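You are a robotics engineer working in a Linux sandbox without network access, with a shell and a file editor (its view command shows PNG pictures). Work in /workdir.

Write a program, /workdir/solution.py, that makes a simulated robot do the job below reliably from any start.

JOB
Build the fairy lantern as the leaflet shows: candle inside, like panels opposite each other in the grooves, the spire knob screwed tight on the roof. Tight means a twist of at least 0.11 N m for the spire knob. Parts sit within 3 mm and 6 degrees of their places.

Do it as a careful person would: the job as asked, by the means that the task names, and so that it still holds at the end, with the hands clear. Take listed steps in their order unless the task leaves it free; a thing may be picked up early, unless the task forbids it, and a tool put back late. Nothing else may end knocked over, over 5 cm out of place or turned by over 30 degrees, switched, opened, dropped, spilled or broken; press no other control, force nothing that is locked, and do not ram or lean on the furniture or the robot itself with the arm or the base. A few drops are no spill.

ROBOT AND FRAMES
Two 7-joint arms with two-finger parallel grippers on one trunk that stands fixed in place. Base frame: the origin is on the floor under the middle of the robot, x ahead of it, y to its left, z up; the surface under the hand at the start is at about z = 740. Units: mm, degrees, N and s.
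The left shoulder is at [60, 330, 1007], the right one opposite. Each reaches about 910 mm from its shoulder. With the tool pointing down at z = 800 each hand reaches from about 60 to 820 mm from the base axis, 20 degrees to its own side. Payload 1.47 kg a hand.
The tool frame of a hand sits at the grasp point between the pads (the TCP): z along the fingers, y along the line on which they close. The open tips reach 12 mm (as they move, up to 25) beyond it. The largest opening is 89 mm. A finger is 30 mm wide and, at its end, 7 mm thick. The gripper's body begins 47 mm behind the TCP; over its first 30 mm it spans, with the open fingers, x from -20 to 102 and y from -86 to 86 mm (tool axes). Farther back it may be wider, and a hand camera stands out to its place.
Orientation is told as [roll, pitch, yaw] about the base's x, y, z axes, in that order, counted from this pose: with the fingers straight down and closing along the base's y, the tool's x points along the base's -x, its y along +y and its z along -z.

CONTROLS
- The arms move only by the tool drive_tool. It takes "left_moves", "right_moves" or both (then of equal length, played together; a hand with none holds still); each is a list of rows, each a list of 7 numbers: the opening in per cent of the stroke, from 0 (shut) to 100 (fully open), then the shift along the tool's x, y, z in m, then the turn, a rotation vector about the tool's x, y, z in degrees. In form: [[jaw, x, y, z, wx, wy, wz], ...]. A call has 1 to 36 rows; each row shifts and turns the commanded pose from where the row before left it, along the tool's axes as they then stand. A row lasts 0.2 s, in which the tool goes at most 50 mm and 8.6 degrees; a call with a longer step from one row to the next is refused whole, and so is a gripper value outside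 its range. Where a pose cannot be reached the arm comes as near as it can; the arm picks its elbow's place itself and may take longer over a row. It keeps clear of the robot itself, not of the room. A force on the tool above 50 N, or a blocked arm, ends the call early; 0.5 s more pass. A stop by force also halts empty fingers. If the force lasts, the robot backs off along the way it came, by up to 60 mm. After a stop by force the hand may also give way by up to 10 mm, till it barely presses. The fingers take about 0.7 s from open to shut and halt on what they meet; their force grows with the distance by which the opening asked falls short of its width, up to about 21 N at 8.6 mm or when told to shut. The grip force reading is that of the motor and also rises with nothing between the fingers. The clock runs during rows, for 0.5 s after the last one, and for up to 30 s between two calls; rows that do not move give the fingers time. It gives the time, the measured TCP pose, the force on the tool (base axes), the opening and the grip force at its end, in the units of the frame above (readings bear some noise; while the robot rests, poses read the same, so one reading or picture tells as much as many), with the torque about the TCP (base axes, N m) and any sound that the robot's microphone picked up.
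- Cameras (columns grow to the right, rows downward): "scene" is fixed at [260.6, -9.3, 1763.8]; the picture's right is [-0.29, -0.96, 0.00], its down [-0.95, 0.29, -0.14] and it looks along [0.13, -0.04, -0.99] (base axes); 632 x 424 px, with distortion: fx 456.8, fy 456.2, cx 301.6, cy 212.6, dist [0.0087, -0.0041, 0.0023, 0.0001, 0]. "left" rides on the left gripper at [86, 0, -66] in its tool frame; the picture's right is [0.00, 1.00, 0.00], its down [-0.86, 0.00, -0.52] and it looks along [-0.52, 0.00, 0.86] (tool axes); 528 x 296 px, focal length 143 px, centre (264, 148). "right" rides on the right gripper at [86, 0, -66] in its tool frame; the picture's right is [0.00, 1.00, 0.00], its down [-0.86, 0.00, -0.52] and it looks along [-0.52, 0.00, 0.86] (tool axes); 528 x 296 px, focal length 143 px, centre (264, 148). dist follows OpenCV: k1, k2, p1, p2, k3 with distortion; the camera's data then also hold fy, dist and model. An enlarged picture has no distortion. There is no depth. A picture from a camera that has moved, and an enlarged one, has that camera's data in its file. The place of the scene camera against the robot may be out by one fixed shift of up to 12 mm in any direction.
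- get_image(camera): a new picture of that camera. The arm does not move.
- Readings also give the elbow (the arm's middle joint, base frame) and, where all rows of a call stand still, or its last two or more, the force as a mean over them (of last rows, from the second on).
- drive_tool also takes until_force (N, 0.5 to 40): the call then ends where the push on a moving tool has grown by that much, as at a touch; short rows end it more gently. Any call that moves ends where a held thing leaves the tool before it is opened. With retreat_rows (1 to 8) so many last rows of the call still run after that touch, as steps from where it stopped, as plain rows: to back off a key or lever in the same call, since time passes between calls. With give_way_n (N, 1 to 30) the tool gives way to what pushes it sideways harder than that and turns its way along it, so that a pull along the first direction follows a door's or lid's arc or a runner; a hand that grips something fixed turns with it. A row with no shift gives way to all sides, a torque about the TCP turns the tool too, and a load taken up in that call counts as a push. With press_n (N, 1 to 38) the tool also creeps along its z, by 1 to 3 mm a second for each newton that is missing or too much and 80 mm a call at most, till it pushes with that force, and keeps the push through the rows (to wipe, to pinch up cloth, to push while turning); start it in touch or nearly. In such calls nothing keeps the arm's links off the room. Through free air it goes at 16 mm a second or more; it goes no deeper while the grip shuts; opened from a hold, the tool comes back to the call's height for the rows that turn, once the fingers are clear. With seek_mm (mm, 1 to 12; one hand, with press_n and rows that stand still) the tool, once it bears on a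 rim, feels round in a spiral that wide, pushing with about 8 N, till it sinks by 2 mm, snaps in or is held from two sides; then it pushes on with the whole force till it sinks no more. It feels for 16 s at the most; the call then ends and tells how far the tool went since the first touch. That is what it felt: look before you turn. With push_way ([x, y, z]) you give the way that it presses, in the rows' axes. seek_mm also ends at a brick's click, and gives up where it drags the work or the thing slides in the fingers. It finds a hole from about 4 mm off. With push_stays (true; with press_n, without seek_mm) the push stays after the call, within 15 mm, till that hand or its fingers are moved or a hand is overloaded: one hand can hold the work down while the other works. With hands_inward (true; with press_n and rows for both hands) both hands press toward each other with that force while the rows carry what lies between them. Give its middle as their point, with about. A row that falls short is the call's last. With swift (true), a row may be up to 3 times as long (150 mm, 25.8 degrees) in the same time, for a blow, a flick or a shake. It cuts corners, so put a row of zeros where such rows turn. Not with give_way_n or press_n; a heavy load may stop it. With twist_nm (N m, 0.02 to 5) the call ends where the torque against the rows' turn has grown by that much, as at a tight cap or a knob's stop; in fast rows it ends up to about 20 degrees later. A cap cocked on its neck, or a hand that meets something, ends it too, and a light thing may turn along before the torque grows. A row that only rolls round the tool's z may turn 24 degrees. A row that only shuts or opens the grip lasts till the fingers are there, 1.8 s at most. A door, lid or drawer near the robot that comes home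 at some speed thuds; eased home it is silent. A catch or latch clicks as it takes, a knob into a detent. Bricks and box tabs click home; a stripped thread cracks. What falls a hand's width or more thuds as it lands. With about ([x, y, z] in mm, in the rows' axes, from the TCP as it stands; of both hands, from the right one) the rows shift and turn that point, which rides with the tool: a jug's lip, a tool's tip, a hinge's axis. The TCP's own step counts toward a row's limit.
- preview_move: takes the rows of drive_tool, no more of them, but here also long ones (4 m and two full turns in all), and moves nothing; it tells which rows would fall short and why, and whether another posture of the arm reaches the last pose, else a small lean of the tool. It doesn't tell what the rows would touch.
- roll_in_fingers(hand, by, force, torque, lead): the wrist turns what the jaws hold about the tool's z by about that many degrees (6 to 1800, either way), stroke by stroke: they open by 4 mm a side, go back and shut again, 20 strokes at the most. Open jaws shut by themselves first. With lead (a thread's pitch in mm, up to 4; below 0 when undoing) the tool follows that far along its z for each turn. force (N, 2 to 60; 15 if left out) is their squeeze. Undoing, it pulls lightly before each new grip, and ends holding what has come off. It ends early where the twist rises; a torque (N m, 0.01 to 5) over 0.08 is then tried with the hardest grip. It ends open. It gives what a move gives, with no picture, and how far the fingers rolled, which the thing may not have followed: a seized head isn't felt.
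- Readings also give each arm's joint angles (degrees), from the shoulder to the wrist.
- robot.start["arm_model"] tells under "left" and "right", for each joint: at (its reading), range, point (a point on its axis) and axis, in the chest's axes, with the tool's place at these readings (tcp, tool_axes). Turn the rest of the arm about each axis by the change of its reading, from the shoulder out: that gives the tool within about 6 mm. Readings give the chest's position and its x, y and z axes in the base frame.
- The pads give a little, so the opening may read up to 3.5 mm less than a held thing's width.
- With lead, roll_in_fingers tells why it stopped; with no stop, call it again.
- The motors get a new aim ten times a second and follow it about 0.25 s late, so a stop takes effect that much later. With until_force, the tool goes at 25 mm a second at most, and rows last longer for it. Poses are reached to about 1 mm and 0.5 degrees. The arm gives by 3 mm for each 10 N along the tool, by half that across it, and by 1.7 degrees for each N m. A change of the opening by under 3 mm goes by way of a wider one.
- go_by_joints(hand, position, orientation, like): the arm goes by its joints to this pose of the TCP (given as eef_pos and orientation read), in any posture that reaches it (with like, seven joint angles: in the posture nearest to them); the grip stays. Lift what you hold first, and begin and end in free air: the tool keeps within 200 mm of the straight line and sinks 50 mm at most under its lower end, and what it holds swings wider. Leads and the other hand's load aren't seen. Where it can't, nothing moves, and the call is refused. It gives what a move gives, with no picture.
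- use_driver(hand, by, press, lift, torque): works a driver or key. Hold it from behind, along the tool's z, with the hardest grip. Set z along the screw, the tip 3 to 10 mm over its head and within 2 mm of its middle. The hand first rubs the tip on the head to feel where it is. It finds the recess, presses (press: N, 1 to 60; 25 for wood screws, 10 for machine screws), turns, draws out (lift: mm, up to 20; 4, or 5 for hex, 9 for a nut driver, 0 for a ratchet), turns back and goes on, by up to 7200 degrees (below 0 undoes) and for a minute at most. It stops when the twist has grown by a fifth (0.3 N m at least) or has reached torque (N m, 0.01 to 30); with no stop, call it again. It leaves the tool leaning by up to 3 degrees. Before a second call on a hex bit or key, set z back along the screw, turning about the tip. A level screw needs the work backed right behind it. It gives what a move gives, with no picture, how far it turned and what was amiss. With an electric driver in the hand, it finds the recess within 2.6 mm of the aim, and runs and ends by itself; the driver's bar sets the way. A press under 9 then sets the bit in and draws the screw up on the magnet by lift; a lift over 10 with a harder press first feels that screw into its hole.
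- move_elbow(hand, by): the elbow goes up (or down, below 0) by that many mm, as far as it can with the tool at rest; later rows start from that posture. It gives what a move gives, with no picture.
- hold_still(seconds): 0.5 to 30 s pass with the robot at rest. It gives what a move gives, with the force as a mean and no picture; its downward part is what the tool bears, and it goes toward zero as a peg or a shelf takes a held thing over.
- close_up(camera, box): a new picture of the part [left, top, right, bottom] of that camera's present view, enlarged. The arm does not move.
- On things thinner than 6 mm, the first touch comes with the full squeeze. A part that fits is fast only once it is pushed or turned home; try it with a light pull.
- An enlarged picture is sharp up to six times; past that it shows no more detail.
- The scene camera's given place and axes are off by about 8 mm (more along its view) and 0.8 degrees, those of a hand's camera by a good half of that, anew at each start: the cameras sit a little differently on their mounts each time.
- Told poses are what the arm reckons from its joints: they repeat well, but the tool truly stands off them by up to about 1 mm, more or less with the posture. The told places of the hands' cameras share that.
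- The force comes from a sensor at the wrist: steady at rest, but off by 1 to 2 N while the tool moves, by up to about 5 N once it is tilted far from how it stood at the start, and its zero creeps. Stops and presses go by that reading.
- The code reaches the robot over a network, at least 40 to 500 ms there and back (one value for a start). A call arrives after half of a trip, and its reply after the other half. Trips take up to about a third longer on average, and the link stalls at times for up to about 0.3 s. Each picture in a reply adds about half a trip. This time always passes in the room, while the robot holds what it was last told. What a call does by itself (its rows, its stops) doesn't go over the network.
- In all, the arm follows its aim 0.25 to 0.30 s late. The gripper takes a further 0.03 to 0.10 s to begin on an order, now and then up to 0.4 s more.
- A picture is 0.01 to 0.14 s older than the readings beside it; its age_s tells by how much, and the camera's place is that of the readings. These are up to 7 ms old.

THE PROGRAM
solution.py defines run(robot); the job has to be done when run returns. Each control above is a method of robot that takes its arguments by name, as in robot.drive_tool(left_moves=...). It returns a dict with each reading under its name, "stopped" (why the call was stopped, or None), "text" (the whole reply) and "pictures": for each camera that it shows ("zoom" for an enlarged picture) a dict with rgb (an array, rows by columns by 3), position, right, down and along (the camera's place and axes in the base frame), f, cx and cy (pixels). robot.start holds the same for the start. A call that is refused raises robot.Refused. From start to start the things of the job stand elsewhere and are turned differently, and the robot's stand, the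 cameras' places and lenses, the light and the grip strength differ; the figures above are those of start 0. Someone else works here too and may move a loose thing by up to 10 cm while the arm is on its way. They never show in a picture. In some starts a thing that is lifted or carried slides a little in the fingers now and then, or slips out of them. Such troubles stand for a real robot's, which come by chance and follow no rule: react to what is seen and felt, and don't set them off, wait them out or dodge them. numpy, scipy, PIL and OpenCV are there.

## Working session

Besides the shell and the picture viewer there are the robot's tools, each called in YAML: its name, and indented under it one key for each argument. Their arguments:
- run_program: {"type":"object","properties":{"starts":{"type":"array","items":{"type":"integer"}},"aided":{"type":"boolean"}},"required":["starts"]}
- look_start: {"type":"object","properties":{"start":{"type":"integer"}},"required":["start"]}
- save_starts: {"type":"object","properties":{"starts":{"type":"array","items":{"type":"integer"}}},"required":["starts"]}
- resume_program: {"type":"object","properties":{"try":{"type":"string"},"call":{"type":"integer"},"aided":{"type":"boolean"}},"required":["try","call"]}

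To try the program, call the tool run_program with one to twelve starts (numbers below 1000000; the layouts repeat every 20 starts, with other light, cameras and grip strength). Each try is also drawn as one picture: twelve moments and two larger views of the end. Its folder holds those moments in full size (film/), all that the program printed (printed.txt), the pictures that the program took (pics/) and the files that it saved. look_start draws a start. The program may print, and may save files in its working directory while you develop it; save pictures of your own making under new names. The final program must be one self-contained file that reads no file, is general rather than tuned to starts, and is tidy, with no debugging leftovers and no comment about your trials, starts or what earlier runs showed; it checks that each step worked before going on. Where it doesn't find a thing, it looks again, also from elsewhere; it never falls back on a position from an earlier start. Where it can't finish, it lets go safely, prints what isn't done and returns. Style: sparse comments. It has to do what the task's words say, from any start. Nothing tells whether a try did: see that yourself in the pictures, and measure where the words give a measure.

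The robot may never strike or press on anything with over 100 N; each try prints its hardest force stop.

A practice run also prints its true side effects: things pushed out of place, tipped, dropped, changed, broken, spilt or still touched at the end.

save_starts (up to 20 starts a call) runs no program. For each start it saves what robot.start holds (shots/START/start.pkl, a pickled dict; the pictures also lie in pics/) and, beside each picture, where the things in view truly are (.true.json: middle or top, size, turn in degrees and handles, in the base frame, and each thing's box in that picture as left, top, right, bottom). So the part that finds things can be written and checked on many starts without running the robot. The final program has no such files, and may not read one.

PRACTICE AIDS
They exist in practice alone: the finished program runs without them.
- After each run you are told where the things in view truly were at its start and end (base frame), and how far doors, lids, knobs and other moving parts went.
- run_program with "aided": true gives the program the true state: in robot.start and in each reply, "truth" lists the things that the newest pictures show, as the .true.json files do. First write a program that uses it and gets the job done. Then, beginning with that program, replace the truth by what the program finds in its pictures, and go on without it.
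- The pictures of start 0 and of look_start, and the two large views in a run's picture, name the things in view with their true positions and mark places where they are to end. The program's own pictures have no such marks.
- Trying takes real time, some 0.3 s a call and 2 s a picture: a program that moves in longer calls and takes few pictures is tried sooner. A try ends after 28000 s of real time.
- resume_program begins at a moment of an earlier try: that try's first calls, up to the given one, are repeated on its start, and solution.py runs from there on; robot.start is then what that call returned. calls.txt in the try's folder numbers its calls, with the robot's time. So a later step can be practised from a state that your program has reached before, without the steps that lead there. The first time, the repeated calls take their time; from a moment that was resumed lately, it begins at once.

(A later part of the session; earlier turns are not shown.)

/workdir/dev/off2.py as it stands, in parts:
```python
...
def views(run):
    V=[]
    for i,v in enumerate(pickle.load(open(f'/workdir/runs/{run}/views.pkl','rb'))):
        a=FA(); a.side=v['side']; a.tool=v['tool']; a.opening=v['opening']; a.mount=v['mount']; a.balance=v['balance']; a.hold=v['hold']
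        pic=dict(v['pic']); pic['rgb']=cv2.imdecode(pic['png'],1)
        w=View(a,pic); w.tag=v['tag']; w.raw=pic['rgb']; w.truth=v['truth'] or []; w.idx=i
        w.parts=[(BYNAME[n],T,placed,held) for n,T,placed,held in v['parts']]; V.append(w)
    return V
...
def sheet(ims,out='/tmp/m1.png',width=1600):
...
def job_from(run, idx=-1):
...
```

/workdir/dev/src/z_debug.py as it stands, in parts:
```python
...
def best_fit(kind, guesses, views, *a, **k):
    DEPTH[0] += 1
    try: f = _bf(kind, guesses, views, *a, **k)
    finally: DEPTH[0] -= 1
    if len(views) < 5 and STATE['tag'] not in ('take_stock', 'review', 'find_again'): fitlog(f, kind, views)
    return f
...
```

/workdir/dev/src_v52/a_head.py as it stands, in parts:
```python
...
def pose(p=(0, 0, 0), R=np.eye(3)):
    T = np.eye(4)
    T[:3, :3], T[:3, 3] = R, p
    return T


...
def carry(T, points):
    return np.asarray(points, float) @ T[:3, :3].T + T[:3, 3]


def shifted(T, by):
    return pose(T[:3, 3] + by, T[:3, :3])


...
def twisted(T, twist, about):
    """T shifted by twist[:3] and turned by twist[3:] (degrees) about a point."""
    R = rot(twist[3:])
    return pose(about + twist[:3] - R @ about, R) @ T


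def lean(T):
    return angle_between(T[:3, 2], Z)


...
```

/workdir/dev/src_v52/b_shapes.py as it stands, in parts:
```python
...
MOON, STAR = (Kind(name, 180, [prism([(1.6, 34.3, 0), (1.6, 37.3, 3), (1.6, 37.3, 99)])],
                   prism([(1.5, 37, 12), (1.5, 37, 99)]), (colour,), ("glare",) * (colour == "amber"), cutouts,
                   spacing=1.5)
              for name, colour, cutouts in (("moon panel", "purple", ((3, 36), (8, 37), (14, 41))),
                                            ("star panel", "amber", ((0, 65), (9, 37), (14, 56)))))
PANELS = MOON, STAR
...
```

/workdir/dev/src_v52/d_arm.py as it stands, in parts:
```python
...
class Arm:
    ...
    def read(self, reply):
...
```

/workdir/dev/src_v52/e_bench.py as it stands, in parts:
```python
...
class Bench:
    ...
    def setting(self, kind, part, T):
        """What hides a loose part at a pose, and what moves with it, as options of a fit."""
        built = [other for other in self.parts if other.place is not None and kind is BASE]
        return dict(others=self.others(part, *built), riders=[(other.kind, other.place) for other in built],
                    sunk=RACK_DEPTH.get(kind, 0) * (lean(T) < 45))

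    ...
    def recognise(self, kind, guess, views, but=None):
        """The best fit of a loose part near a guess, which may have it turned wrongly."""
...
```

```bash
cd /workdir; sed -n 1,320p dev/src/f_job.py
```

```text
# ---------------------------------------------------------------- the job

# The places on the base, in the leaflet's order.
STEPS = {
    CANDLE: [pose(Z * (BASE.height - RECESS_DEPTH))],
    POST: [pose((*q * POST_PITCH / 2, BASE.height - TENON)) for q in QUADRANTS],
    MOON: [pose((side * POST_PITCH / 2, 0, BASE.height)) for side in (1, -1)],
    STAR: [pose((0, side * POST_PITCH / 2, BASE.height), rot(Z * 90)) for side in (1, -1)],
    ROOF: [pose(Z * POST.height)],
    KNOB: [pose(Z * (POST.height + ROOF_TOP))],
}

# A part is gripped at `height` on its axis, `depth` beyond the TCP, and built in with the hand pitched by up to
# `pitch`. It meets its place `entry` mm above it. As it may have slid, a second try counts within `slack`.
# Where it sticks, the aim is nudged by `play` along its x and y.
Handling = collections.namedtuple("Handling", "height depth width pitch entry slack play")
HANDLING = {
    CANDLE: Handling(22, 14, 37, 80, RECESS_DEPTH, 10, (2.0, 2.0)),
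    POST: Handling(88, 10, 18, 30, TENON, 3.5, (2.2, 2.2)),
    MOON: Handling(72, 10, 3.2, 30, 110, 20, (1.2, 1.5)),
    STAR: Handling(72, 10, 3.2, 30, 110, 20, (1.2, 1.5)),
    ROOF: Handling(50, 16, 30, 30, TENON, 6, (1.8, 1.8)),
    KNOB: Handling(7.5, 19, 27, 0, 8, 12, (1.5, 1.5)),
}
NUDGES = np.array([(0, 0), (0, 0), (1, 0), (-1, 0), (0, 1), (0, -1)])
# A panel sways across its plane on the way down, so that an edge that rides on a rib drops into the groove.
SWAY = ((92, 0), (82, 2.5), (62, -2.5), (50, 0))
STANDOFF, RELAY = pose(-Z * 70), 60
THREAD, LEAD, STROKE_TURN = 6.0, 1.0, 300
TIGHT, TIGHT_ENOUGH = 0.22, 0.13

# A plan that is not direct first gets a better grip on the part.
Plan = collections.namedtuple("Plan", "cost arm part grip grasp place direct")


class Grip:
    """A way to take a part, with the tool's poses in the part's frame.

    The fingers go `extra` mm deeper unless they meet what the part lies on, and close to `jaw`.
    `relay` is the least cost of getting a better grip from this one.
    """

    def __init__(self, kind, grasp, cost, width, direct, extra=0.0, jaw=0.0):
        self.grasps = [turn @ grasp for turn in turns(kind)]
        self.cost, self.width, self.direct, self.extra, self.jaw = cost, width, direct, extra, jaw
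        self.opening = width + (12 if extra else 20)
        if kind.symmetry:
            self.relay = RELAY * (1 if second_grasps(kind, grasp, width) else 3) if extra else NEVER
        else:
            self.relay = RELAY + 2 * lean(standing(kind, grasp))


def grasp_of(kind, pitch=0):
    """The usual grasp; the finger tips stay above what the part is to stand on."""
    handling, R = HANDLING[kind], tool_axes(90 if kind.symmetry else 0, pitch)
    sin, cos = abs(R[2, 0]), abs(R[2, 2])
    hang = 18 * sin + (tip_reach(handling.width) - handling.depth) * cos + 1.5
    return pose(Z * max(handling.height, hang + RECESS_DEPTH * (kind is CANDLE)) - handling.depth * R[:, 2], R)


def standing(kind, grasp):
    """The attitude nearest to upright in which a part so grasped gets down to the board before the hand does."""
    pitch, hand = np.degrees(np.arctan2(grasp[2, 0], -grasp[2, 2])), carry(grasp, HAND.corners)
    attitudes = (tool_axes(0, share * pitch) @ grasp[:3, :3].T for share in np.linspace(1, 0, 101))
    return next(R for R in attitudes if (hand @ R[2]).min() > (kind.corners @ R[2]).min() + 1.5)


def leaves_room(kind, first, width, second):
    """Whether a hand that holds a part, open by `width`, leaves room for the other to grasp it too."""
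    pairs = itertools.product((fingers(round(width)), HAND), (fingers(round(HANDLING[kind].width + 20)), HAND))
    return 60 < angle_between(first[:3, 2], second[:3, 2]) < 140 and all(
        gap(one, first, other, second) > 4 for one, other in pairs)


def second_grasps(kind, first, width):
    grasps = (turn @ grasp_of(kind) for turn in turns(kind))
    return [grasp for grasp in grasps if leaves_room(kind, first, width, grasp)]


@functools.lru_cache(None)
def grips(kind):
    """Easiest first. A fallen post or panel is taken from the side, a panel also gently by its edges."""
    width, across = HANDLING[kind].width, kind.corners[:, 1].max()
    pitches = [0] + [sign * pitch for pitch in (15, 30, 50, 70, 80, 90, 110, 125) for sign in (1, -1)]
    ways = [Grip(kind, grasp_of(kind, pitch), abs(pitch) / 3, width, abs(pitch) <= HANDLING[kind].pitch)
            for pitch in pitches]
    for height, pitch, sign in itertools.product((12, 28, 48, 68, 88), (65, 90, 115, 135), (1, -1)):
        cost = 20 + (28 + abs(height - 28) + abs(pitch - 90)) / 3
        if kind in RACK_DEPTH:
            R, depth = tool_axes(90, sign * pitch), tip_reach(width) + max(0, across - 10)
            ways.append(Grip(kind, pose(Z * height - depth * R[:, 2], R), cost, width, False, extra=12))
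        if kind in PANELS:
            R, depth = tool_axes(0, sign * pitch), tip_reach(2 * across)
            ways.append(Grip(kind, pose(Z * height - depth * R[:, 2], R), cost + 15, 2 * across, False, extra=10,
                             jaw=2 * across - 5))
    return sorted((way for way in ways if way.direct or way.relay < NEVER), key=lambda way: way.cost)


def squared(part):
    """A part's pose; that of a round one is turned so that its y axis is level."""
    if part.kind.symmetry:
        return part.pose
    axis = part.pose[:3, 2] if lean(part.pose) > 8 else Z
    return pose(part.middle - axis * part.kind.middle[2], rot_between(Z, axis) @ rot(Z * heading(axis)))


def rack_slot(part):
    """The upright pose in the middle of the slot in which a part leant at first."""
    first, middle = part.origins[0], Z * RACK_DEPTH[part.kind] / 2
    return pose(carry(first, middle) - middle, rot(Z * heading(first[:3, 0])))


def misplacement(kind, T, place):
    """How far a pose is from a place, in mm at its middle and in degrees."""
    between = inv(place) @ T
    yaw = wrap(heading(between[:3, 0]), kind.symmetry) if kind.symmetry else 0.0
    return norm(carry(between, kind.middle) - kind.middle), np.hypot(lean(between), yaw)


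class Job(Bench):

    def __init__(self, robot):
        super().__init__(robot)
        self.current, self.failures, self.tried_spots, self.in_doubt = None, collections.Counter(), [], False

    def vacant(self, kind):
        return [place for place in STEPS[kind] if not any(part.place is place for part in self.parts)]

    def undone(self):
        return [kind for kind in STEPS if self.vacant(kind)]

    def loose(self, kind):
        """The parts of a kind that are not built in; those that are in the way on the base come first."""
        parts = [part for part in self.parts if part.kind is kind and part.place is None]
        return [part for part in parts if norm(part.middle[:2] - self.base.pose[:2, 3]) < 75] or parts

    # ------------------------------------------------------------ planning

    def approach_cost(self, arm, T, opening, part):
        """What it costs to come to a pose over all that stands about, and then along the fingers."""
        top = max(other.corners[:, 2].max() for other in self.parts)
        margin = arm.linkage.posture(at_height(T @ STANDOFF, top + 50))[1]
        return 0.3 * (self.cost(arm, T @ STANDOFF, opening, part) + NEVER * (margin < 0))

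    def pick_cost(self, arm, part, grip, T):
        cost = self.cost(arm, shifted(T, Z * 2), grip.opening, part) + 40 * abs(T[2, 1]) * (not grip.extra)
        return cost + (cost < NEVER and self.approach_cost(arm, T, grip.opening, part))

    def put_cost(self, arm, part, T):
        handling = HANDLING[part.kind]
        cost = self.cost(arm, T, handling.width + 20, part)
        return cost + (cost < NEVER and sum(0.3 * self.cost(arm, other, handling.width + 20, part)
                                           for other in (shifted(T, Z * (handling.entry + 14)), T @ STANDOFF)))

    def relay_cost(self, arm, part, grip):
        """What a better grip costs: a round part is stood up on the board, any other is handed over."""
        grasp, cost = grip.grasps[0], grip.relay + self.failures[part]
        if part.kind.symmetry:
            return cost
        spots = self.free_spots(part, standing(part.kind, grasp))
        return cost + min((self.put_cost(arm, part, T @ grasp) for T in spots), default=NEVER)

    def plan(self, parts, places):
        """The easiest way to fill the hardest of the places."""
        kind, best = parts[0].kind, [Plan(NEVER, *[None] * 6)] * len(places)
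        for grip, arm in itertools.product(grips(kind), self.arms):
            if all(plan.cost < grip.cost + 3 for plan in best):
                break
            picks = [(self.pick_cost(arm, part, grip, squared(part) @ grasp) + self.failures[arm, part]
                      + 2 * self.failures[arm, part, grip], part, grasp) for part in parts for grasp in grip.grasps]
            cost, part, grasp = min(picks, key=lambda pick: pick[0])
            cost += grip.cost + arm.parked
            for k, place in enumerate(places):
                direct = relay = NEVER
                if cost < best[k].cost and grip.direct and not (kind is POST and lean(part.pose) > 10):
                    direct = cost + min(self.put_cost(arm, part, self.base.pose @ place @ G) for G in grip.grasps)
                if cost + grip.relay < min(direct, best[k].cost):
                    relay = cost + self.relay_cost(arm, part, grip)
                if min(direct, relay) < best[k].cost:
                    best[k] = Plan(min(direct, relay), arm, part, grip, grasp, place, direct <= relay)
        return max(best, key=lambda plan: plan.cost)

    def crowding(self, part, way):
        """What speaks against pushing a part by that much: little room, the table's edge, or that it was tried."""
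        obstacles = self.others(part) + [fixture for fixture in self.fixtures if fixture is not self.board]
        drop = Z * min(0, self.board_z - part.corners[:, 2].min())
        *room, final = (min(gap(part.kind, shifted(part.pose, by), *obstacle) for obstacle in obstacles)
                        for by in (0.3 * way, 0.6 * way, way + drop))
        (x, y, _), edges = part.middle + way, carry(self.board[1], self.board[0].corners)[:, 0]
        outside = max(0, min(edges.min() + 20, part.middle[0]) - x, x - edges.max() + 30)
        tried = sum(np.exp(-norm(spot[:2] - (x, y)) / 30) for spot in self.tried_spots)
        return 15 * np.exp(-np.array(room) / 4).sum() + 100 * np.exp(-final / 25) + 2 * outside + 100 * tried

    def pushes(self, part):
        """Ways to push a part with shut fingers, the hand upright or leaning."""
        ways = [rot(Z * bearing) @ X * far for bearing in range(0, 360, 15) for far in (50, 100)]
        ranked = sorted(((self.crowding(part, way) + norm(way) / 5, way) for way in ways), key=lambda entry: entry[0])
        body, floor = carry(part.pose, part.kind.rough.middle), part.corners[:, 2].min()
        tilts = [np.zeros(3)] + [axis * tilt for axis in (X, -X, Y, -Y) for tilt in (20, 35)]
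        for (crowding, way), arm, side, tilt in itertools.product(ranked[:24], self.arms, (90, -90), tilts):
            start = body - unit(way) * (((body - part.corners) @ unit(way)).max() + 18)
            R = tool_axes(heading(way) + side) @ rot(tilt)
            T = at_height(pose(start - R[:, 2] * tip_reach(0), R), floor + 3 - (fingers(0).corners @ R[2]).min())
            cost = crowding + norm(tilt) / 3 + self.cost(arm, T, 0)
            if cost < NEVER:
                cost += self.approach_cost(arm, T, 0, part)
                cost += max(self.cost(arm, shifted(T, way * share), 0, part) for share in (0.5, 1))
            yield cost, arm, T, way

    # ------------------------------------------------------------ picking

    def push_clear(self, part):
        cost, arm, T, way = min(self.pushes(part), key=lambda push: push[0])
        if cost < NEVER:
            self.tried_spots += [part.middle, part.middle + way]
            arm.jaw = 0
            self.travel(arm, T @ STANDOFF)
            arm.move(T @ pose(-Z * 25))
            if arm.feel(T, force=4) or part.kind in PANELS and arm.feel(shifted(T, -Z * 6), force=4):
                arm.move(shifted(arm.aim, Z))
            if arm.aim[2, 3] < T[2, 3] + 10:
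                arm.feel(shifted(arm.aim, way + unit(way) * 10), force=4)
            arm.move(arm.aim @ STANDOFF, step=15)

    def choose(self, parts, places):
        """Makes the best plan the current one. A part that no hand can take is pushed into the open."""
        plan, part = self.plan(parts, places), parts[0]
        self.current = plan if plan.arm else None
        if plan.arm:
            return plan
        self.failures.clear()
        if part.kind.symmetry == 0 or lean(part.pose) > 20:
            self.push_clear(part)
        raise Lost(part, "lay where no hand could take it")

    def fetch(self, parts, places):
        """Takes hold of one of the parts and leaves the plan for it in `current`."""
        plan, kind = self.choose(parts, places), parts[0].kind
        views = self.examine(plan.arm, plan.part)
        plan = self.choose([plan.part], [plan.place])
        arm, part = plan.arm, plan.part
        part.pose, arm.jaw = squared(part), plan.grip.opening
        self.travel(arm, part.pose @ plan.grasp @ STANDOFF)
        fit = Fit(kind, part.pose, views + [arm.look(part.corners)], [2] * 6, spread=1.5,
                  **self.setting(kind, part, part.pose))
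        if fit.scores[-1] < max(0.15, 0.4 * fit.score):
            raise Lost(part, "is not where it was")
        part.pose = fit.pose
        part.origins.append(fit.pose)
        self.seize(arm, part, fit.pose, plan.grip, plan.grasp)
        if not self.on_stud(part):
            arm.move(shifted(arm.aim, 30 * (part.pose[:3, 2] if lean(part.pose) < 8 else Z)), step=8)
            self.check_grip(arm)

    def seize(self, arm, part, T, grip, grasp):
        """Closes in on a part that has the pose T, and grips it."""
        goal = T @ grasp
        arm.move(goal @ pose(-Z * 60))
        if arm.feel(goal @ pose(Z * grip.extra), force=4 if grip.extra else 6):
            if (inv(goal) @ arm.aim)[2, 3] < (-2 if grip.extra else -6):
                arm.move(arm.aim @ STANDOFF, step=15)
                raise Lost(part, "was in the fingers' way")
            arm.move(arm.aim @ pose(Z * (tip_reach(grip.opening) - tip_reach(grip.width))))
        arm.grip(grip.jaw)
        if not grip.width - 3 < arm.opening < grip.width + 2:
            self.let_go(arm)
            raise Lost(part, "was not gripped well")
        error = inv(arm.tool) @ goal
        arm.load, arm.width = part, arm.opening
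        arm.hold = pose(error[:3, 3] * (1, 0, 1), rot(rotvec(error) * Y)) @ inv(grasp)

    def let_go(self, arm):
        self.others()
        arm.load = None
        arm.grip(min(STROKE, arm.opening + 20))
        arm.move(arm.aim @ STANDOFF, step=15)

    def meetings(self, giver, taker, grip):
        """Ways to hold a part above the base with both hands leaning alike, each to its own side."""
        part, given = giver.load, inv(giver.hold)
        grasps = second_grasps(part.kind, given, giver.width)
        for grasp, yaw, roll in itertools.product(grasps, (0, -30, 30), (90, -90)):
            down, side = unit(grasp[:3, 2] + given[:3, 2]), unit(grasp[:3, 2] - given[:3, 2])
            R = rot(Z * (yaw + 90 - 90 * giver.outward)) @ DOWN @ np.array([np.cross(side, down), side, down])
            T = pose(carry(self.base.pose, Z * 215) - R @ part.kind.middle, R)
            aside = T @ grasp @ pose(-Z * 120, rot(Z * roll))
            cost = self.cost(giver, T @ given, giver.width) - 20 * aside[2, 0] + sum(
                self.cost(taker, S, grip.opening, part) for S in (aside, T @ grasp))
            if cost < NEVER / 2:
                yield cost, T, grasp, aside

    def hand_over(self, giver):
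        """Has the other hand take the part in the usual way; returns whether there was a way."""
        part, taker, grip = giver.load, self.partner(giver), grips(giver.load.kind)[0]
        meeting = min(self.meetings(giver, taker, grip), key=lambda meeting: meeting[0], default=None)
        if not meeting:
            return False
        _, T, grasp, aside = meeting
        self.travel(giver, T @ inv(giver.hold))
        taker.jaw = grip.opening
        self.cross(taker, aside)
        views = [taker.look(part.corners)]
        taker.move(T @ grasp @ STANDOFF, step=15, rest=2)
        views.append(taker.look(part.corners))
        hand = [(shape, giver.tool) for shape in (fingers(round(giver.width)), HAND)]
        swings = [giver.tool @ pose(Z * 20, rot(Y * angle)) @ pose(-Z * 20) for angle in (0, -20, 20, -40, 40, -60, 60)]
        guesses = [swing @ giver.hold @ pose(Z * along) for swing in swings for along in (0, -10, 10, -20, 20)]
        fit = best_fit(part.kind, guesses, views, [5, 5, 5, 8, 8, 8], others=hand)
        self.check_grip(giver)
        if fit.score < GLIMPSED:
            return False
        giver.hold = inv(giver.tool) @ fit.pose
        if lean(inv(T) @ fit.pose) > 20 or not leaves_room(part.kind, inv(giver.hold), giver.width, grasp):
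            raise Trouble(f"a {part.kind.name} has moved in the fingers")
        self.seize(taker, part, fit.pose, grip, grasp)
        self.let_go(giver)
        giver.move(giver.aim @ STANDOFF)
        self.current = self.current._replace(arm=taker, grip=grip, direct=True)
```

```bash
cd /workdir; sed -n 321,600p dev/src/f_job.py; cat dev/off2.py
```

```text
        return True

    # ------------------------------------------------------------ putting

    def track_base(self, views):
        guess, freedom = at_height(self.base.pose, self.board_z), [3, 3, 0.5, 0.01, 0.01, 3]
        options = self.setting(BASE, self.base, guess)
        fit = Fit(BASE, guess, views, freedom, spread=1.5, **options)
        if fit.score < 0.55:
            fit = max(fit, best_fit(BASE, [guess], views, freedom, **options), key=lambda fit: fit.score)
        if fit.score < 0.4:
            raise Lost(self.base, "is not where it was")
        self.base.pose = fit.pose

    def track_load(self, arm, view, pushed=False):
        """Sees whether the part has slid down in the fingers, or given way in them when it was pushed."""
        part = arm.load
        options = dict(frame=arm.tool @ pose(Z * HANDLING[part.kind].depth), others=self.others(part), spread=1.2)
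        fits = [Fit(part.kind, shifted(part.pose, -Z * drop), [view],
                    [0.3, 0.3, 1.0 if drop or pushed else 0.4, 0.2, 3 if pushed else 0.4, 0.3], **options)
                for drop in sorted(range(-6 * pushed, 19 + leeway(part.kind), 3), key=abs)]
        scores = np.array([fit.score for fit in fits])
        least_slide = np.argmax(scores >= scores.max() - 0.18 * np.ptp(scores))
        arm.hold = inv(arm.tool) @ fits[least_slide].pose

    def put(self, arm, place):
        """Lowers the held part into its place and keeps hold of it."""
        part, handling = arm.load, HANDLING[arm.load.kind]
        if part.kind is KNOB:
            yaw = self.stroke_start(arm) - yaw_and_tip(self.base.pose @ place @ inv(arm.hold))[0]
            turned = place @ pose(R=rot(Z * yaw))
        else:
            turned = min((place @ turn for turn in turns(part.kind) if lean(turn @ inv(arm.hold)) > 60),
                         key=lambda T: self.put_cost(arm, part, self.base.pose @ T @ inv(arm.hold)))

        def goal(height, nudge=(0, 0)):
            return shifted(self.base.pose @ turned @ pose((*nudge, 0)) @ inv(arm.hold), Z * height)

        def short():
            self.check_grip(arm)
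            return arm.tool[2, 3] - goal(0)[2, 3]

        hover = handling.entry + 14
        self.travel(arm, goal(hover + leeway(part.kind)))
        if leeway(part.kind):
            self.others()
            self.track_load(arm, arm.look(part.corners))
            arm.move(goal(hover), step=15, rest=2)
        for attempt, nudge in enumerate(NUDGES * handling.play):
            self.others()
            view = arm.look(np.vstack([part.corners, self.base.corners]))
            self.track_load(arm, view, pushed=attempt > 0)
            self.track_base([view])
            arm.move(goal(hover - 6, nudge), step=15, rest=1)
            sway = [goal(height, nudge + (aside, 0)) for height, aside in SWAY if part.kind in PANELS]
            arm.feel(goal(-12, nudge), via=sway)
            if part.kind in (CANDLE, POST, ROOF) and 2.5 < short() < 24:
                arm.press()
            if short() < (handling.slack if attempt or part.kind is KNOB else 2.5):
                return
            arm.move(at_height(arm.aim, goal(hover)[2, 3]), step=10, rest=3)
        raise Trouble(f"a {part.kind.name} does not go into its place")

    def fit_in_place(self, part, place, views, freedom=(0.7, 0.7, 0.4, 1, 1, 1)):
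        return best_fit(part.kind, [self.base.pose @ place], views, freedom, others=self.others(part),
                        sunk=max(0.0, BASE.height - place[2, 3]))

    def inspect(self, arm, part, place):
        """Counts a part as built in only once it is seen in its place; returns the views."""
        part.place, part.pose = None, self.base.pose @ place
        views = self.look_round(arm, part, np.vstack([part.corners, self.base.corners]))
        self.track_base(views)
        there, free = self.fit_in_place(part, place, views), self.fit_in_place(part, place, views, (3, 3, 5, 4, 4, 4))
        fit = there if there.score > free.score - 0.08 else free
        if fit.score < FOUND:
            raise Lost(part, "is not in its place")
        seat = self.base.pose @ place
        part.pose = at_height(fit.pose, max(fit.pose[2, 3], seat[2, 3]))  # nothing sits lower than its seat
        distance, angle = misplacement(part.kind, part.pose, seat)
        if distance > 2.8 or angle > 5.5:
            raise Askew(f"a {part.kind.name} sits {distance:.1f} mm and {angle:.1f} degrees off")
        part.place = place
        return views

    def review(self, arm, views, latest):
        """Inspects again each built part that should show in the views and does not."""
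        for part, place in [(part, part.place) for part in self.parts if part.place is not None]:
            fit = self.fit_in_place(part, place, views)
            if fit.seen > 100 and fit.score < 0.38:
                try:
                    self.inspect(arm, part, place)
                except Askew:
                    if part.kind is POST and latest.kind in PANELS:  # the panel wedges it and has to come out
                        part.place, latest.place = place, None
                    raise

    def look_over(self):
        """Sees that what has been built still stands after a trouble."""
        built = sorted((part for part in self.parts if part.place is not None), key=lambda part: -part.middle[2])
        if built:
            arm = min(self.arms, key=lambda arm: arm.parked)
            views = self.look_round(arm, built[0], np.vstack([part.corners for part in (self.base, *built)]))
            self.track_base(views)
            self.review(arm, views, self.base)
        self.in_doubt = False

    def free_spots(self, part, attitude):
        """Poses for a part on the board round the base."""
        obstacles = self.others(part) + [fixture for fixture in self.fixtures if fixture is not self.board]
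        for bearing, radius in itertools.product(range(0, 360, 45), (130, 190)):
            spot = carry(self.base.pose, rot(Z * bearing) @ X * radius)
            patch = prism([(part.kind.radius, part.kind.radius, self.board_z - 5)], spot)
            if self.board[0].distance(carry(inv(self.board[1]), patch)).max() < 0:
                for R in (rot(Z * yaw) @ attitude for yaw in range(0, 360, 45)):
                    T = pose(spot - R @ part.kind.middle * (1, 1, 0) - Z * (part.kind.corners @ R[2]).min(), R)
                    if all(gap(part.kind, T, *obstacle) > 25 for obstacle in obstacles):
                        yield T

    def set_down(self, arm):
        """Puts the load back in its rack if it can; else on the board, as it lay or standing."""
        part, kind, grasp = arm.load, arm.load.kind, inv(arm.hold)
        racked = kind in RACK_DEPTH and self.current.direct
        choices = [[rack_slot(part) @ turn for turn in turns(kind)] if racked else [],
                   self.free_spots(part, part.origins[-1][:3, :3]) if kind.symmetry else [],
                   self.free_spots(part, standing(kind, grasp)), part.origins[-1:]]
        for spots in choices:
            cost, goal = min(((self.put_cost(arm, part, T @ grasp), T @ grasp) for T in spots),
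                             key=lambda option: option[0], default=(NEVER, None))
            if cost < NEVER:
                with contextlib.suppress(OutOfReach):
                    self.travel(arm, shifted(goal, Z * 40))
                    arm.feel(shifted(goal, -Z * 6), force=4)
                    return self.let_go(arm)
        raise Trouble(f"there is no room to set a {kind.name} down")

    # ------------------------------------------------------------ screwing

    def on_stud(self, part):
        return part.kind is KNOB and misplacement(KNOB, part.pose, self.base.pose @ STEPS[KNOB][0])[0] < THREAD + 3

    def stroke_start(self, arm):
        return arm.linkage.bearing(self.base.pose) + STROKE_TURN / 2 + 180 * arm.outward

    def twist(self, arm):
        arm.drive([arm.row()] * 3)
        return arm.moment[2]

    def stroke(self, arm, at):
        """Turns the knob through the poses at(degrees), slowly where it resists; returns whether it got tight."""
        zero, turned, twists = self.twist(arm), 0, [0.0]
        while turned < STROKE_TURN:
            if len(twists) > 3 and max(twists[-3:]) < 0.04 or turned == 0:
                if not arm.move(*map(at, np.linspace(turned, STROKE_TURN, 14)[1:]), twist_nm=0.06):
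                    return False
                turned, twists = (yaw_and_tip(at(0))[0] - yaw_and_tip(arm.tool)[0] + 20) % 360 - 20, [0.0]
            self.check_grip(arm)
            turned += 4
            arm.move(at(turned))
            twists.append(self.twist(arm) - zero)
            if twists[-1] > TIGHT or sum(twist > TIGHT_ENOUGH for twist in twists) > 8:  # a weak grip slips round
                arm.move(at(turned - 4))
                return True
        return False

    def screw(self, arm):
        """Turns the knob down, stroke by stroke, until it is tight."""
        knob, grasp, start = arm.load, inv(arm.hold), self.stroke_start(arm)
        *axis, seat = (self.base.pose @ STEPS[KNOB][0])[:3, 3]
        height = (arm.aim @ arm.hold)[2, 3]

        def at(turn):
            T = pose((*axis, max(height - LEAD * turn / 360, seat - 0.5))) @ grasp
            return twisted(T, np.r_[0, 0, 0, Z * (start - turn - yaw_and_tip(T)[0])], np.r_[axis, 0])

        for done in range(1, 13):
            if arm.off(at(0)) > 10:
                arm.grip(HANDLING[KNOB].width + 14)
                arm.move(at(0), rest=1)
                arm.grip(0)
            if self.stroke(arm, at):
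                return self.let_go(arm)
            self.check_grip(arm)
            height, grasp = seat + THREAD - done * LEAD * STROKE_TURN / 360, grasp_of(KNOB)
        self.let_go(arm)
        raise Lost(knob, "does not get tight")

    # ------------------------------------------------------------ the whole

    def next_move(self, kind):
        """Parts to take and places for them. A panel in the way of a missing post goes back to its rack first."""
        for part, place in itertools.product(self.parts, self.vacant(POST)):
            if part.kind in PANELS and norm((part.middle - (self.base.pose @ place)[:3, 3])[:2]) < 50:
                part.place = None
                return [part], [inv(self.base.pose) @ rack_slot(part)]
        if not self.loose(kind):
            self.take_stock(self.survey())
        if not self.loose(kind):
            raise Trouble(f"a {kind.name} is nowhere to be seen")
        return self.loose(kind), self.vacant(kind)

    def dropped_in(self, part):
        """Whether a part that was lost sits well in a place; it then stays there."""
        arm = min(self.arms, key=lambda arm: arm.parked)
        for place in () if part.kind in (BASE, KNOB) else self.vacant(part.kind):
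            if misplacement(part.kind, part.pose, self.base.pose @ place)[0] < 5:
                with contextlib.suppress(Askew, Lost):
                    self.review(arm, self.inspect(arm, part, place), part)
        return part.place is not None

    def step(self, kind):
        holder = next((arm for arm in self.arms if arm.load), None)
        if not holder:
            if self.in_doubt:
                self.look_over()
            self.fetch(*self.next_move(kind))
        elif self.failures[holder, holder.load] > 2:
            return self.set_down(holder)
        _, arm, part, _, _, place, direct = self.current
        if not direct and not (part.kind.symmetry and self.hand_over(arm)):
            self.failures[part] += RELAY
            return self.set_down(arm)
        arm = self.current.arm
        if part.kind is not kind:
            return self.set_down(arm)
        if not self.on_stud(part):
            self.put(arm, place)
        if kind is KNOB:
            self.screw(arm)
        else:
            self.let_go(arm)
        self.review(arm, self.inspect(arm, part, place), part)

    def build(self):
        self.explore()
        tries, lost = collections.Counter(), None
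        while undone := self.undone():
            kind = undone[0]
            tries[kind] += 1
            if tries[kind] > len(STEPS[kind]) + 14:
                raise Trouble(f"a {kind.name} cannot be built in")
            try:
                if lost and not any(arm.load is lost for arm in self.arms):
                    self.find_again(lost, [self.base.pose @ place for place in STEPS.get(lost.kind, ())])
                found, lost = lost, None
                if not (found and self.dropped_in(found)):
                    self.step(kind)
            except Trouble as trouble:
                print(f"Trying again: {trouble}.")
                lost, self.in_doubt = trouble.part if isinstance(trouble, Lost) else lost, True
                if self.current:
                    _, arm, part, grip, *_ = self.current
                    for key in (arm, part), (arm, part, grip):
                        self.failures[key] = 4 * self.failures[key] + 2

    def finish(self):
        for arm in self.arms:
            with contextlib.suppress(Trouble):
                if arm.load and self.on_stud(arm.load):
                    self.let_go(arm)
                elif arm.load:
                    self.set_down(arm)
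            with contextlib.suppress(Trouble):
                if not arm.parked:
                    self.park(arm)


def run(robot):
    job = Job(robot)
    try:
        job.build()
        print("The lantern is built.")
    except (Trouble, robot.Refused) as trouble:
        undone = ", ".join(kind.name for kind in job.undone())
        print(f"Stopped, as {trouble}. Not done: {undone}.")
    job.finish()
"""offline helpers for job runs"""
import pickle,sys,time,json,glob
for f in ('a_head','b_shapes','c_vision','d_arm','e_bench','f_job'):
    exec(compile(open(f'/workdir/dev/src/{f}.py').read(),f,'exec'))
np.set_printoptions(precision=1,suppress=True,linewidth=170)
BYNAME={k.name:k for k in (BASE,POST,MOON,STAR,CANDLE,KNOB,ROOF)}
class FA: pass
def views(run):
    V=[]
    for i,v in enumerate(pickle.load(open(f'/workdir/runs/{run}/views.pkl','rb'))):
        a=FA(); a.side=v['side']; a.tool=v['tool']; a.opening=v['opening']; a.mount=v['mount']; a.balance=v['balance']; a.hold=v['hold']
        pic=dict(v['pic']); pic['rgb']=cv2.imdecode(pic['png'],1)
        w=View(a,pic); w.tag=v['tag']; w.raw=pic['rgb']; w.truth=v['truth'] or []; w.idx=i
        w.parts=[(BYNAME[n],T,placed,held) for n,T,placed,held in v['parts']]; V.append(w)
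    return V
def truth_of(view,kind,near):
    c=[t for t in view.truth if kind.name.split()[0] in t['name'] and 'centre' in t]
    return min(c,key=lambda t:norm(np.array(t['centre'])-near)) if c else None
def overlay(view,items,s=2,crop=True,others=(),sunk=0):
    im=cv2.resize(view.raw,None,fx=s,fy=s,interpolation=cv2.INTER_CUBIC); P=[]
    for kind,T in items:
        e=Edges(kind,T,view,0.6,[o for o in others if o[1] is not T],sunk); sure,_=e.match(np.zeros(len(e.point)))
        for p,o,q in zip((view.project(e.point)+.5)*s-.5,e.outer,sure):
            c=((0,255,255) if o else (60,120,255)) if q>.5 else ((255,0,0) if o else (255,0,255))
            cv2.circle(im,(int(round(p[0]*16)),int(round(p[1]*16))),10,c,-1,cv2.LINE_AA,4); P.append(p)
    if crop and P:
        P=np.array(P); a=np.maximum(P.min(0)-25,0).astype(int); b=(P.max(0)+25).astype(int); im=im[a[1]:b[1],a[0]:b[0]]
    return im
def sheet(ims,out='/tmp/m1.png',width=1600):
    rows=[[]];x=0
    for i in ims:
        if x+i.shape[1]>width and rows[-1]: rows.append([]);x=0
        rows[-1].append(i);x+=i.shape[1]+2
    H=sum(max(i.shape[0] for i in r)+2 for r in rows); W=max(sum(i.shape[1]+2 for i in r) for r in rows)
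    M=np.zeros((H,W,3),np.uint8);y=0
    for r in rows:
        x=0
        for i in r: M[y:y+i.shape[0],x:x+i.shape[1]]=i; x+=i.shape[1]+2
        y+=max(i.shape[0] for i in r)+2
    cv2.imwrite(out,M[...,::-1])
class FakeRobot:
    def __init__(s,n=0): s.start=pickle.load(open(f'/workdir/shots/{n}/start.pkl','rb'))
def job_from(run, idx=-1):
    V=views(run); n=int(run.split('start')[1])%20; J=Job(FakeRobot(n))
    J.parts=[Part(k,T) for k,T,placed,held in V[idx].parts]; J.base=J.parts[0]; J.board_z=J.base.pose[2,3]
    for v in V[:6]:
        w=[u for u in V if u.arm.side==v.arm.side][-1]; v.arm.mount=w.arm.mount; v.arm.balance=w.arm.balance
    J.board=find_board(V[:6],J.base.pose); J.fixtures.append(J.board)
    for p,(k,T,pl,h) in zip(J.parts,V[idx].parts):
        if pl: p.place=min(STEPS[k],key=lambda q:norm((J.base.pose@q)[:3,3]-T[:3,3]))
    first=[v for v in V if len(v.parts)>3]
    if first:
        keep=J.parts; J.parts=[Part(k,T) for k,T,pl,h in first[0].parts]; J.fixtures+=J.racks(); J.parts=keep
    return J,V
```

```bash
cd /workdir; ls runs | tail -30; cat > /tmp/a.py <<'E'
exec(open('/workdir/dev/off2.py').read())
V=views('053_start1305')
for i in list(range(48,70))+list(range(86,100))+list(range(140,152)):
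    v=V[i]; print(i,v.tag,v.arm.side,[ (k.name[:4],T[:3,3].round(0).tolist(),round(lean(T))) for k,T,pl,h in v.parts if k in PANELS and not pl])
ims=[cv2.resize(V[i].raw,None,fx=1,fy=1) for i in (54,55,56,66,67,68,143,144,145)]
sheet(ims)
E
python3 /tmp/a.py
```

```text
046_start1127
046_start1128
046_start1129
046_start1133
046_start1139
047_start1128
048_start1128
049_start1128
050_start1128
051_start1128
052_start1202
052_start1203
052_start1206
052_start1208
052_start1209
052_start1212
052_start1213
052_start1214
052_start1215
052_start1216
052_start1219
052_start1228
053_start1300
053_start1301
053_start1304
053_start1305
053_start1307
053_start1310
053_start1311
053_start1317
48 put left [('moon', [640.0, 198.0, 753.0], 3), ('moon', [430.0, 198.0, 754.0], 3), ('star', [570.0, 198.0, 753.0], 3), ('star', [500.0, 198.0, 753.0], 3)]
49 inspect left [('moon', [640.0, 198.0, 753.0], 3), ('moon', [430.0, 198.0, 754.0], 3), ('star', [570.0, 198.0, 753.0], 3), ('star', [500.0, 198.0, 753.0], 3)]
50 inspect left [('moon', [640.0, 198.0, 753.0], 3), ('moon', [430.0, 198.0, 754.0], 3), ('star', [570.0, 198.0, 753.0], 3), ('star', [500.0, 198.0, 753.0], 3)]
51 examine left [('moon', [640.0, 198.0, 753.0], 3), ('moon', [430.0, 198.0, 754.0], 3), ('star', [570.0, 198.0, 753.0], 3), ('star', [500.0, 198.0, 753.0], 3)]
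52 examine left [('moon', [640.0, 198.0, 753.0], 3), ('moon', [430.0, 198.0, 754.0], 3), ('star', [570.0, 198.0, 753.0], 3), ('star', [500.0, 198.0, 753.0], 3)]
53 fetch left [('moon', [640.0, 198.0, 754.0], 4), ('moon', [430.0, 198.0, 754.0], 3), ('star', [570.0, 198.0, 753.0], 3), ('star', [500.0, 198.0, 753.0], 3)]
54 find_again right [('moon', [514.0, -44.0, 751.0], 0), ('moon', [430.0, 198.0, 754.0], 3), ('star', [570.0, 198.0, 753.0], 3), ('star', [500.0, 198.0, 753.0], 3)]
55 find_again right [('moon', [514.0, -44.0, 751.0], 0), ('moon', [430.0, 198.0, 754.0], 3), ('star', [570.0, 198.0, 753.0], 3), ('star', [500.0, 198.0, 753.0], 3)]
56 find_again right [('moon', [514.0, -44.0, 751.0], 0), ('moon', [430.0, 198.0, 754.0], 3), ('star', [570.0, 198.0, 753.0], 3), ('star', [500.0, 198.0, 753.0], 3)]
57  right [('moon', [538.0, 101.0, 738.0], 0), ('moon', [430.0, 198.0, 754.0], 3), ('star', [570.0, 198.0, 753.0], 3), ('star', [500.0, 198.0, 753.0], 3)]
58  right [('moon', [538.0, 101.0, 738.0], 0), ('moon', [430.0, 198.0, 754.0], 3), ('star', [570.0, 198.0, 753.0], 3), ('star', [500.0, 198.0, 753.0], 3)]
59 examine left [('moon', [538.0, 101.0, 738.0], 0), ('moon', [430.0, 198.0, 754.0], 3), ('star', [570.0, 198.0, 753.0], 3), ('star', [500.0, 198.0, 753.0], 3)]
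60 examine left [('moon', [538.0, 101.0, 738.0], 0), ('moon', [430.0, 198.0, 754.0], 3), ('star', [570.0, 198.0, 753.0], 3), ('star', [500.0, 198.0, 753.0], 3)]
61 fetch left [('moon', [538.0, 101.0, 738.0], 0), ('moon', [430.0, 198.0, 754.0], 4), ('star', [570.0, 198.0, 753.0], 3), ('star', [500.0, 198.0, 753.0], 3)]
62 put left [('moon', [538.0, 101.0, 738.0], 0), ('moon', [502.0, -65.0, 924.0], 0), ('star', [570.0, 198.0, 753.0], 3), ('star', [500.0, 198.0, 753.0], 3)]
63 put left [('moon', [538.0, 101.0, 738.0], 0), ('moon', [502.0, -65.0, 896.0], 0), ('star', [570.0, 198.0, 753.0], 3), ('star', [500.0, 198.0, 753.0], 3)]
64 inspect left [('moon', [538.0, 101.0, 738.0], 0), ('moon', [503.0, -65.0, 771.0], 0), ('star', [570.0, 198.0, 753.0], 3), ('star', [500.0, 198.0, 753.0], 3)]
65 inspect left [('moon', [538.0, 101.0, 738.0], 0), ('moon', [503.0, -65.0, 771.0], 0), ('star', [570.0, 198.0, 753.0], 3), ('star', [500.0, 198.0, 753.0], 3)]
66 examine right [('moon', [538.0, 101.0, 738.0], 0), ('star', [570.0, 198.0, 753.0], 3), ('star', [500.0, 198.0, 753.0], 3)]
67 examine right [('moon', [538.0, 101.0, 738.0], 0), ('star', [570.0, 198.0, 753.0], 3), ('star', [500.0, 198.0, 753.0], 3)]
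68 fetch right [('moon', [539.0, 100.0, 740.0], 0), ('star', [570.0, 198.0, 753.0], 3), ('star', [500.0, 198.0, 753.0], 3)]
69 put right [('moon', [588.0, -64.0, 924.0], 0), ('star', [570.0, 198.0, 753.0], 3), ('star', [500.0, 198.0, 753.0], 3)]
86 examine left [('moon', [543.0, -195.0, 745.0], 0), ('star', [570.0, 198.0, 753.0], 3), ('star', [500.0, 198.0, 753.0], 3)]
87 find_again right [('moon', [544.0, -195.0, 751.0], 0), ('star', [570.0, 198.0, 753.0], 3), ('star', [500.0, 198.0, 753.0], 3)]
88 find_again right [('moon', [544.0, -195.0, 751.0], 0), ('star', [570.0, 198.0, 753.0], 3), ('star', [500.0, 198.0, 753.0], 3)]
89 find_again right [('moon', [544.0, -195.0, 751.0], 0), ('star', [570.0, 198.0, 753.0], 3), ('star', [500.0, 198.0, 753.0], 3)]
90  right [('moon', [465.0, -158.0, 762.0], 89), ('star', [570.0, 198.0, 753.0], 3), ('star', [500.0, 198.0, 753.0], 3)]
91  right [('moon', [465.0, -158.0, 762.0], 89), ('star', [570.0, 198.0, 753.0], 3), ('star', [500.0, 198.0, 753.0], 3)]
92 examine right [('moon', [465.0, -158.0, 762.0], 89), ('star', [570.0, 198.0, 753.0], 3), ('star', [500.0, 198.0, 753.0], 3)]
93 examine right [('moon', [465.0, -158.0, 762.0], 89), ('star', [570.0, 198.0, 753.0], 3), ('star', [500.0, 198.0, 753.0], 3)]
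94 fetch right [('moon', [465.0, -158.0, 763.0], 90), ('star', [570.0, 198.0, 753.0], 3), ('star', [500.0, 198.0, 753.0], 3)]
95 find_again right [('moon', [515.0, -157.0, 751.0], 0), ('star', [570.0, 198.0, 753.0], 3), ('star', [500.0, 198.0, 753.0], 3)]
96 find_again right [('moon', [515.0, -157.0, 751.0], 0), ('star', [570.0, 198.0, 753.0], 3), ('star', [500.0, 198.0, 753.0], 3)]
97 find_again right [('moon', [515.0, -157.0, 751.0], 0), ('star', [570.0, 198.0, 753.0], 3), ('star', [500.0, 198.0, 753.0], 3)]
98  right [('moon', [466.0, -158.0, 763.0], 89), ('star', [570.0, 198.0, 753.0], 3), ('star', [500.0, 198.0, 753.0], 3)]
99  right [('moon', [466.0, -158.0, 763.0], 89), ('star', [570.0, 198.0, 753.0], 3), ('star', [500.0, 198.0, 753.0], 3)]
140 examine left [('star', [500.0, 198.0, 753.0], 3)]
141 examine left [('star', [500.0, 198.0, 753.0], 3)]
142 fetch left [('star', [501.0, 198.0, 754.0], 7)]
143 find_again left [('star', [528.0, 45.0, 751.0], 0)]
144 find_again left [('star', [528.0, 45.0, 751.0], 0)]
145 find_again left [('star', [528.0, 45.0, 751.0], 0)]
146  left [('star', [590.0, 21.0, 727.0], 0)]
147  left [('star', [590.0, 21.0, 727.0], 0)]
148 examine right [('star', [590.0, 21.0, 727.0], 0)]
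149 examine right [('star', [590.0, 21.0, 727.0], 0)]
150 fetch left [('star', [601.0, 23.0, 725.0], 4)]
151 find_again left [('star', [582.0, 19.0, 751.0], 0)]
```

View /tmp/m1.png

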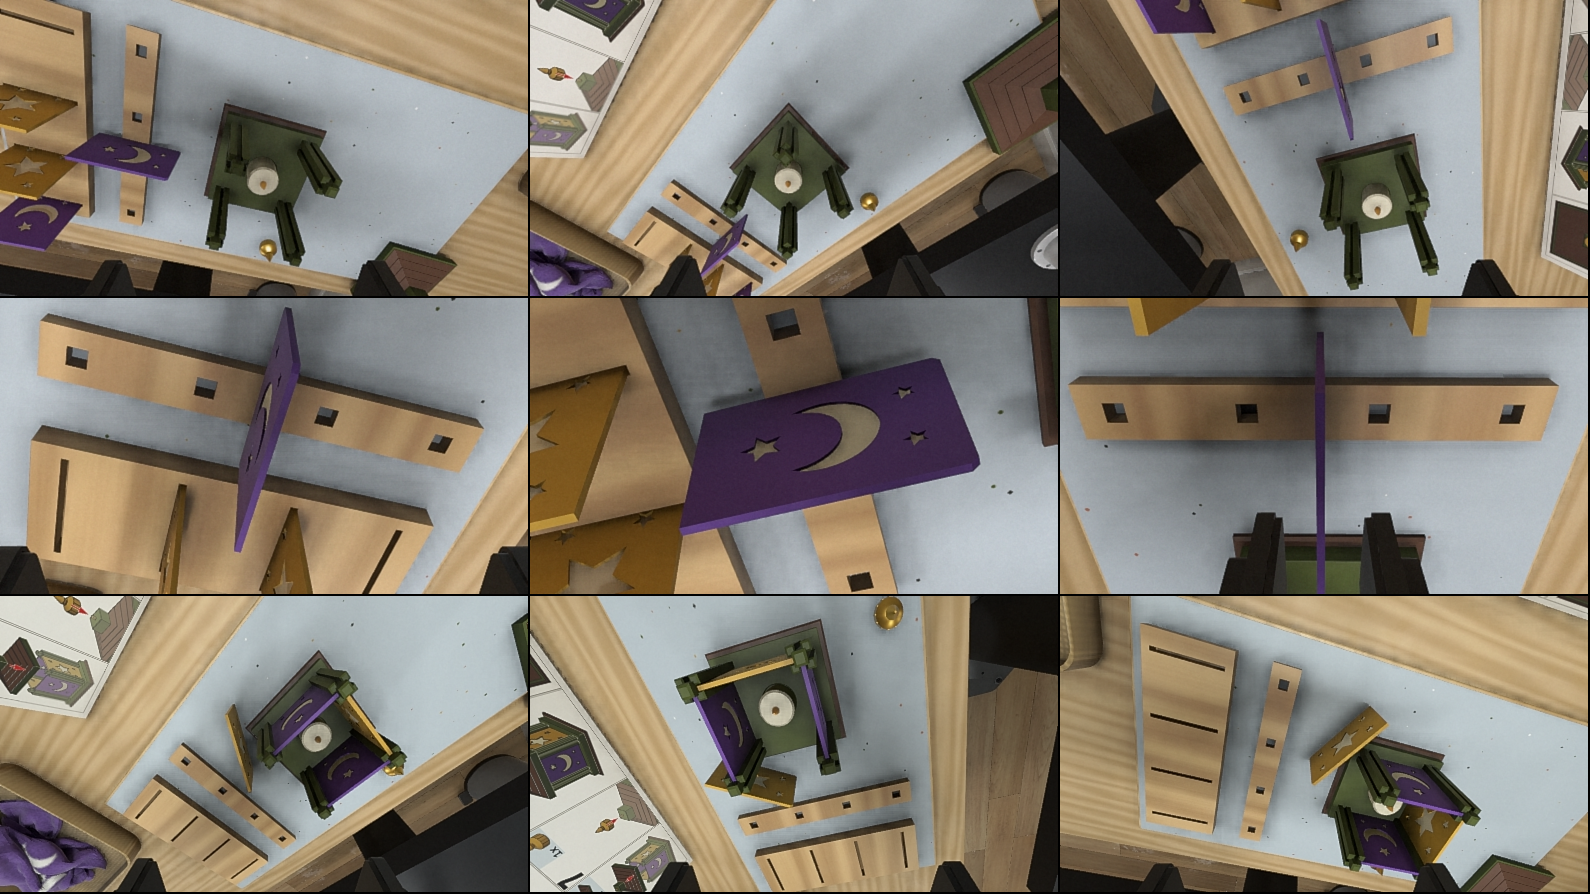

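```bash
cd /workdir; cat > /tmp/a.py <<'E'
exec(open('/workdir/dev/off2.py').read())
def test(run, idxs, kind, at):
    J,V=job_from(run, at)
    vs=[V[i] for i in idxs]
    part=[p for p in J.parts if p.kind is kind and p.place is None]
    part=min(part,key=lambda p:p.pose[2,3])
    t=time.time()
    fit=J.recognise(kind,part.pose,vs,part)
    print(run,idxs,'score',round(fit.score,2),fit.scores.round(2),'lean',round(lean(fit.pose)),'low',carry(fit.pose,kind.corners)[:,2].min().round(1),round(time.time()-t,1))
    top=carry(part.pose,Z*kind.height)
    for s in (90,-90):
        T=twisted(part.pose,np.r_[0,0,0,part.pose[:3,0]*s],part.middle)
        T=shifted(T,Z*(top[2]-carry(T,kind.corners)[:,2].max()))
        f=best_fit(kind,[T],vs,[10,10,10,15,15,15],**J.setting(kind,part,T))
        print('   ',s,'score',round(f.score,2),f.scores.round(2),'lean',round(lean(f.pose)),'low',carry(f.pose,kind.corners)[:,2].min().round(1))
test('053_start1305',[54,55,56],MOON,57)
test('053_start1305',[66,67],MOON,66)
test('053_start1305',[143,144,145],STAR,146)
test('053_start1305',[148,149],STAR,148)
E
python3 /tmp/a.py
```

```text
053_start1305 [54, 55, 56] score 0.68 [0.7 0.6 0.8] lean 0 low 737.6 0.3
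    90 score 0.84 [0.9 0.8 0.9] lean 90 low 762.0
    -90 score 0.85 [0.9 0.8 0.9] lean 90 low 762.1
053_start1305 [66, 67] score 0.63 [0.8 0.6] lean 0 low 740.1 0.2
    90 score 0.86 [0.9 0.9] lean 90 low 764.4
    -90 score 0.87 [0.9 0.9] lean 90 low 764.3
053_start1305 [143, 144, 145] score 0.63 [0.7 0.7 0.6] lean 0 low 726.4 0.3
    90 score 0.78 [0.7 0.8 0.9] lean 90 low 750.7
    -90 score 0.78 [0.7 0.8 0.9] lean 90 low 750.8
053_start1305 [148, 149] score 0.58 [0.6 0.6] lean 4 low 723.9 0.2
    90 score 0.57 [0.6 0.6] lean 90 low 750.9
    -90 score 0.5 [0.6 0.5] lean 87 low 751.5
```

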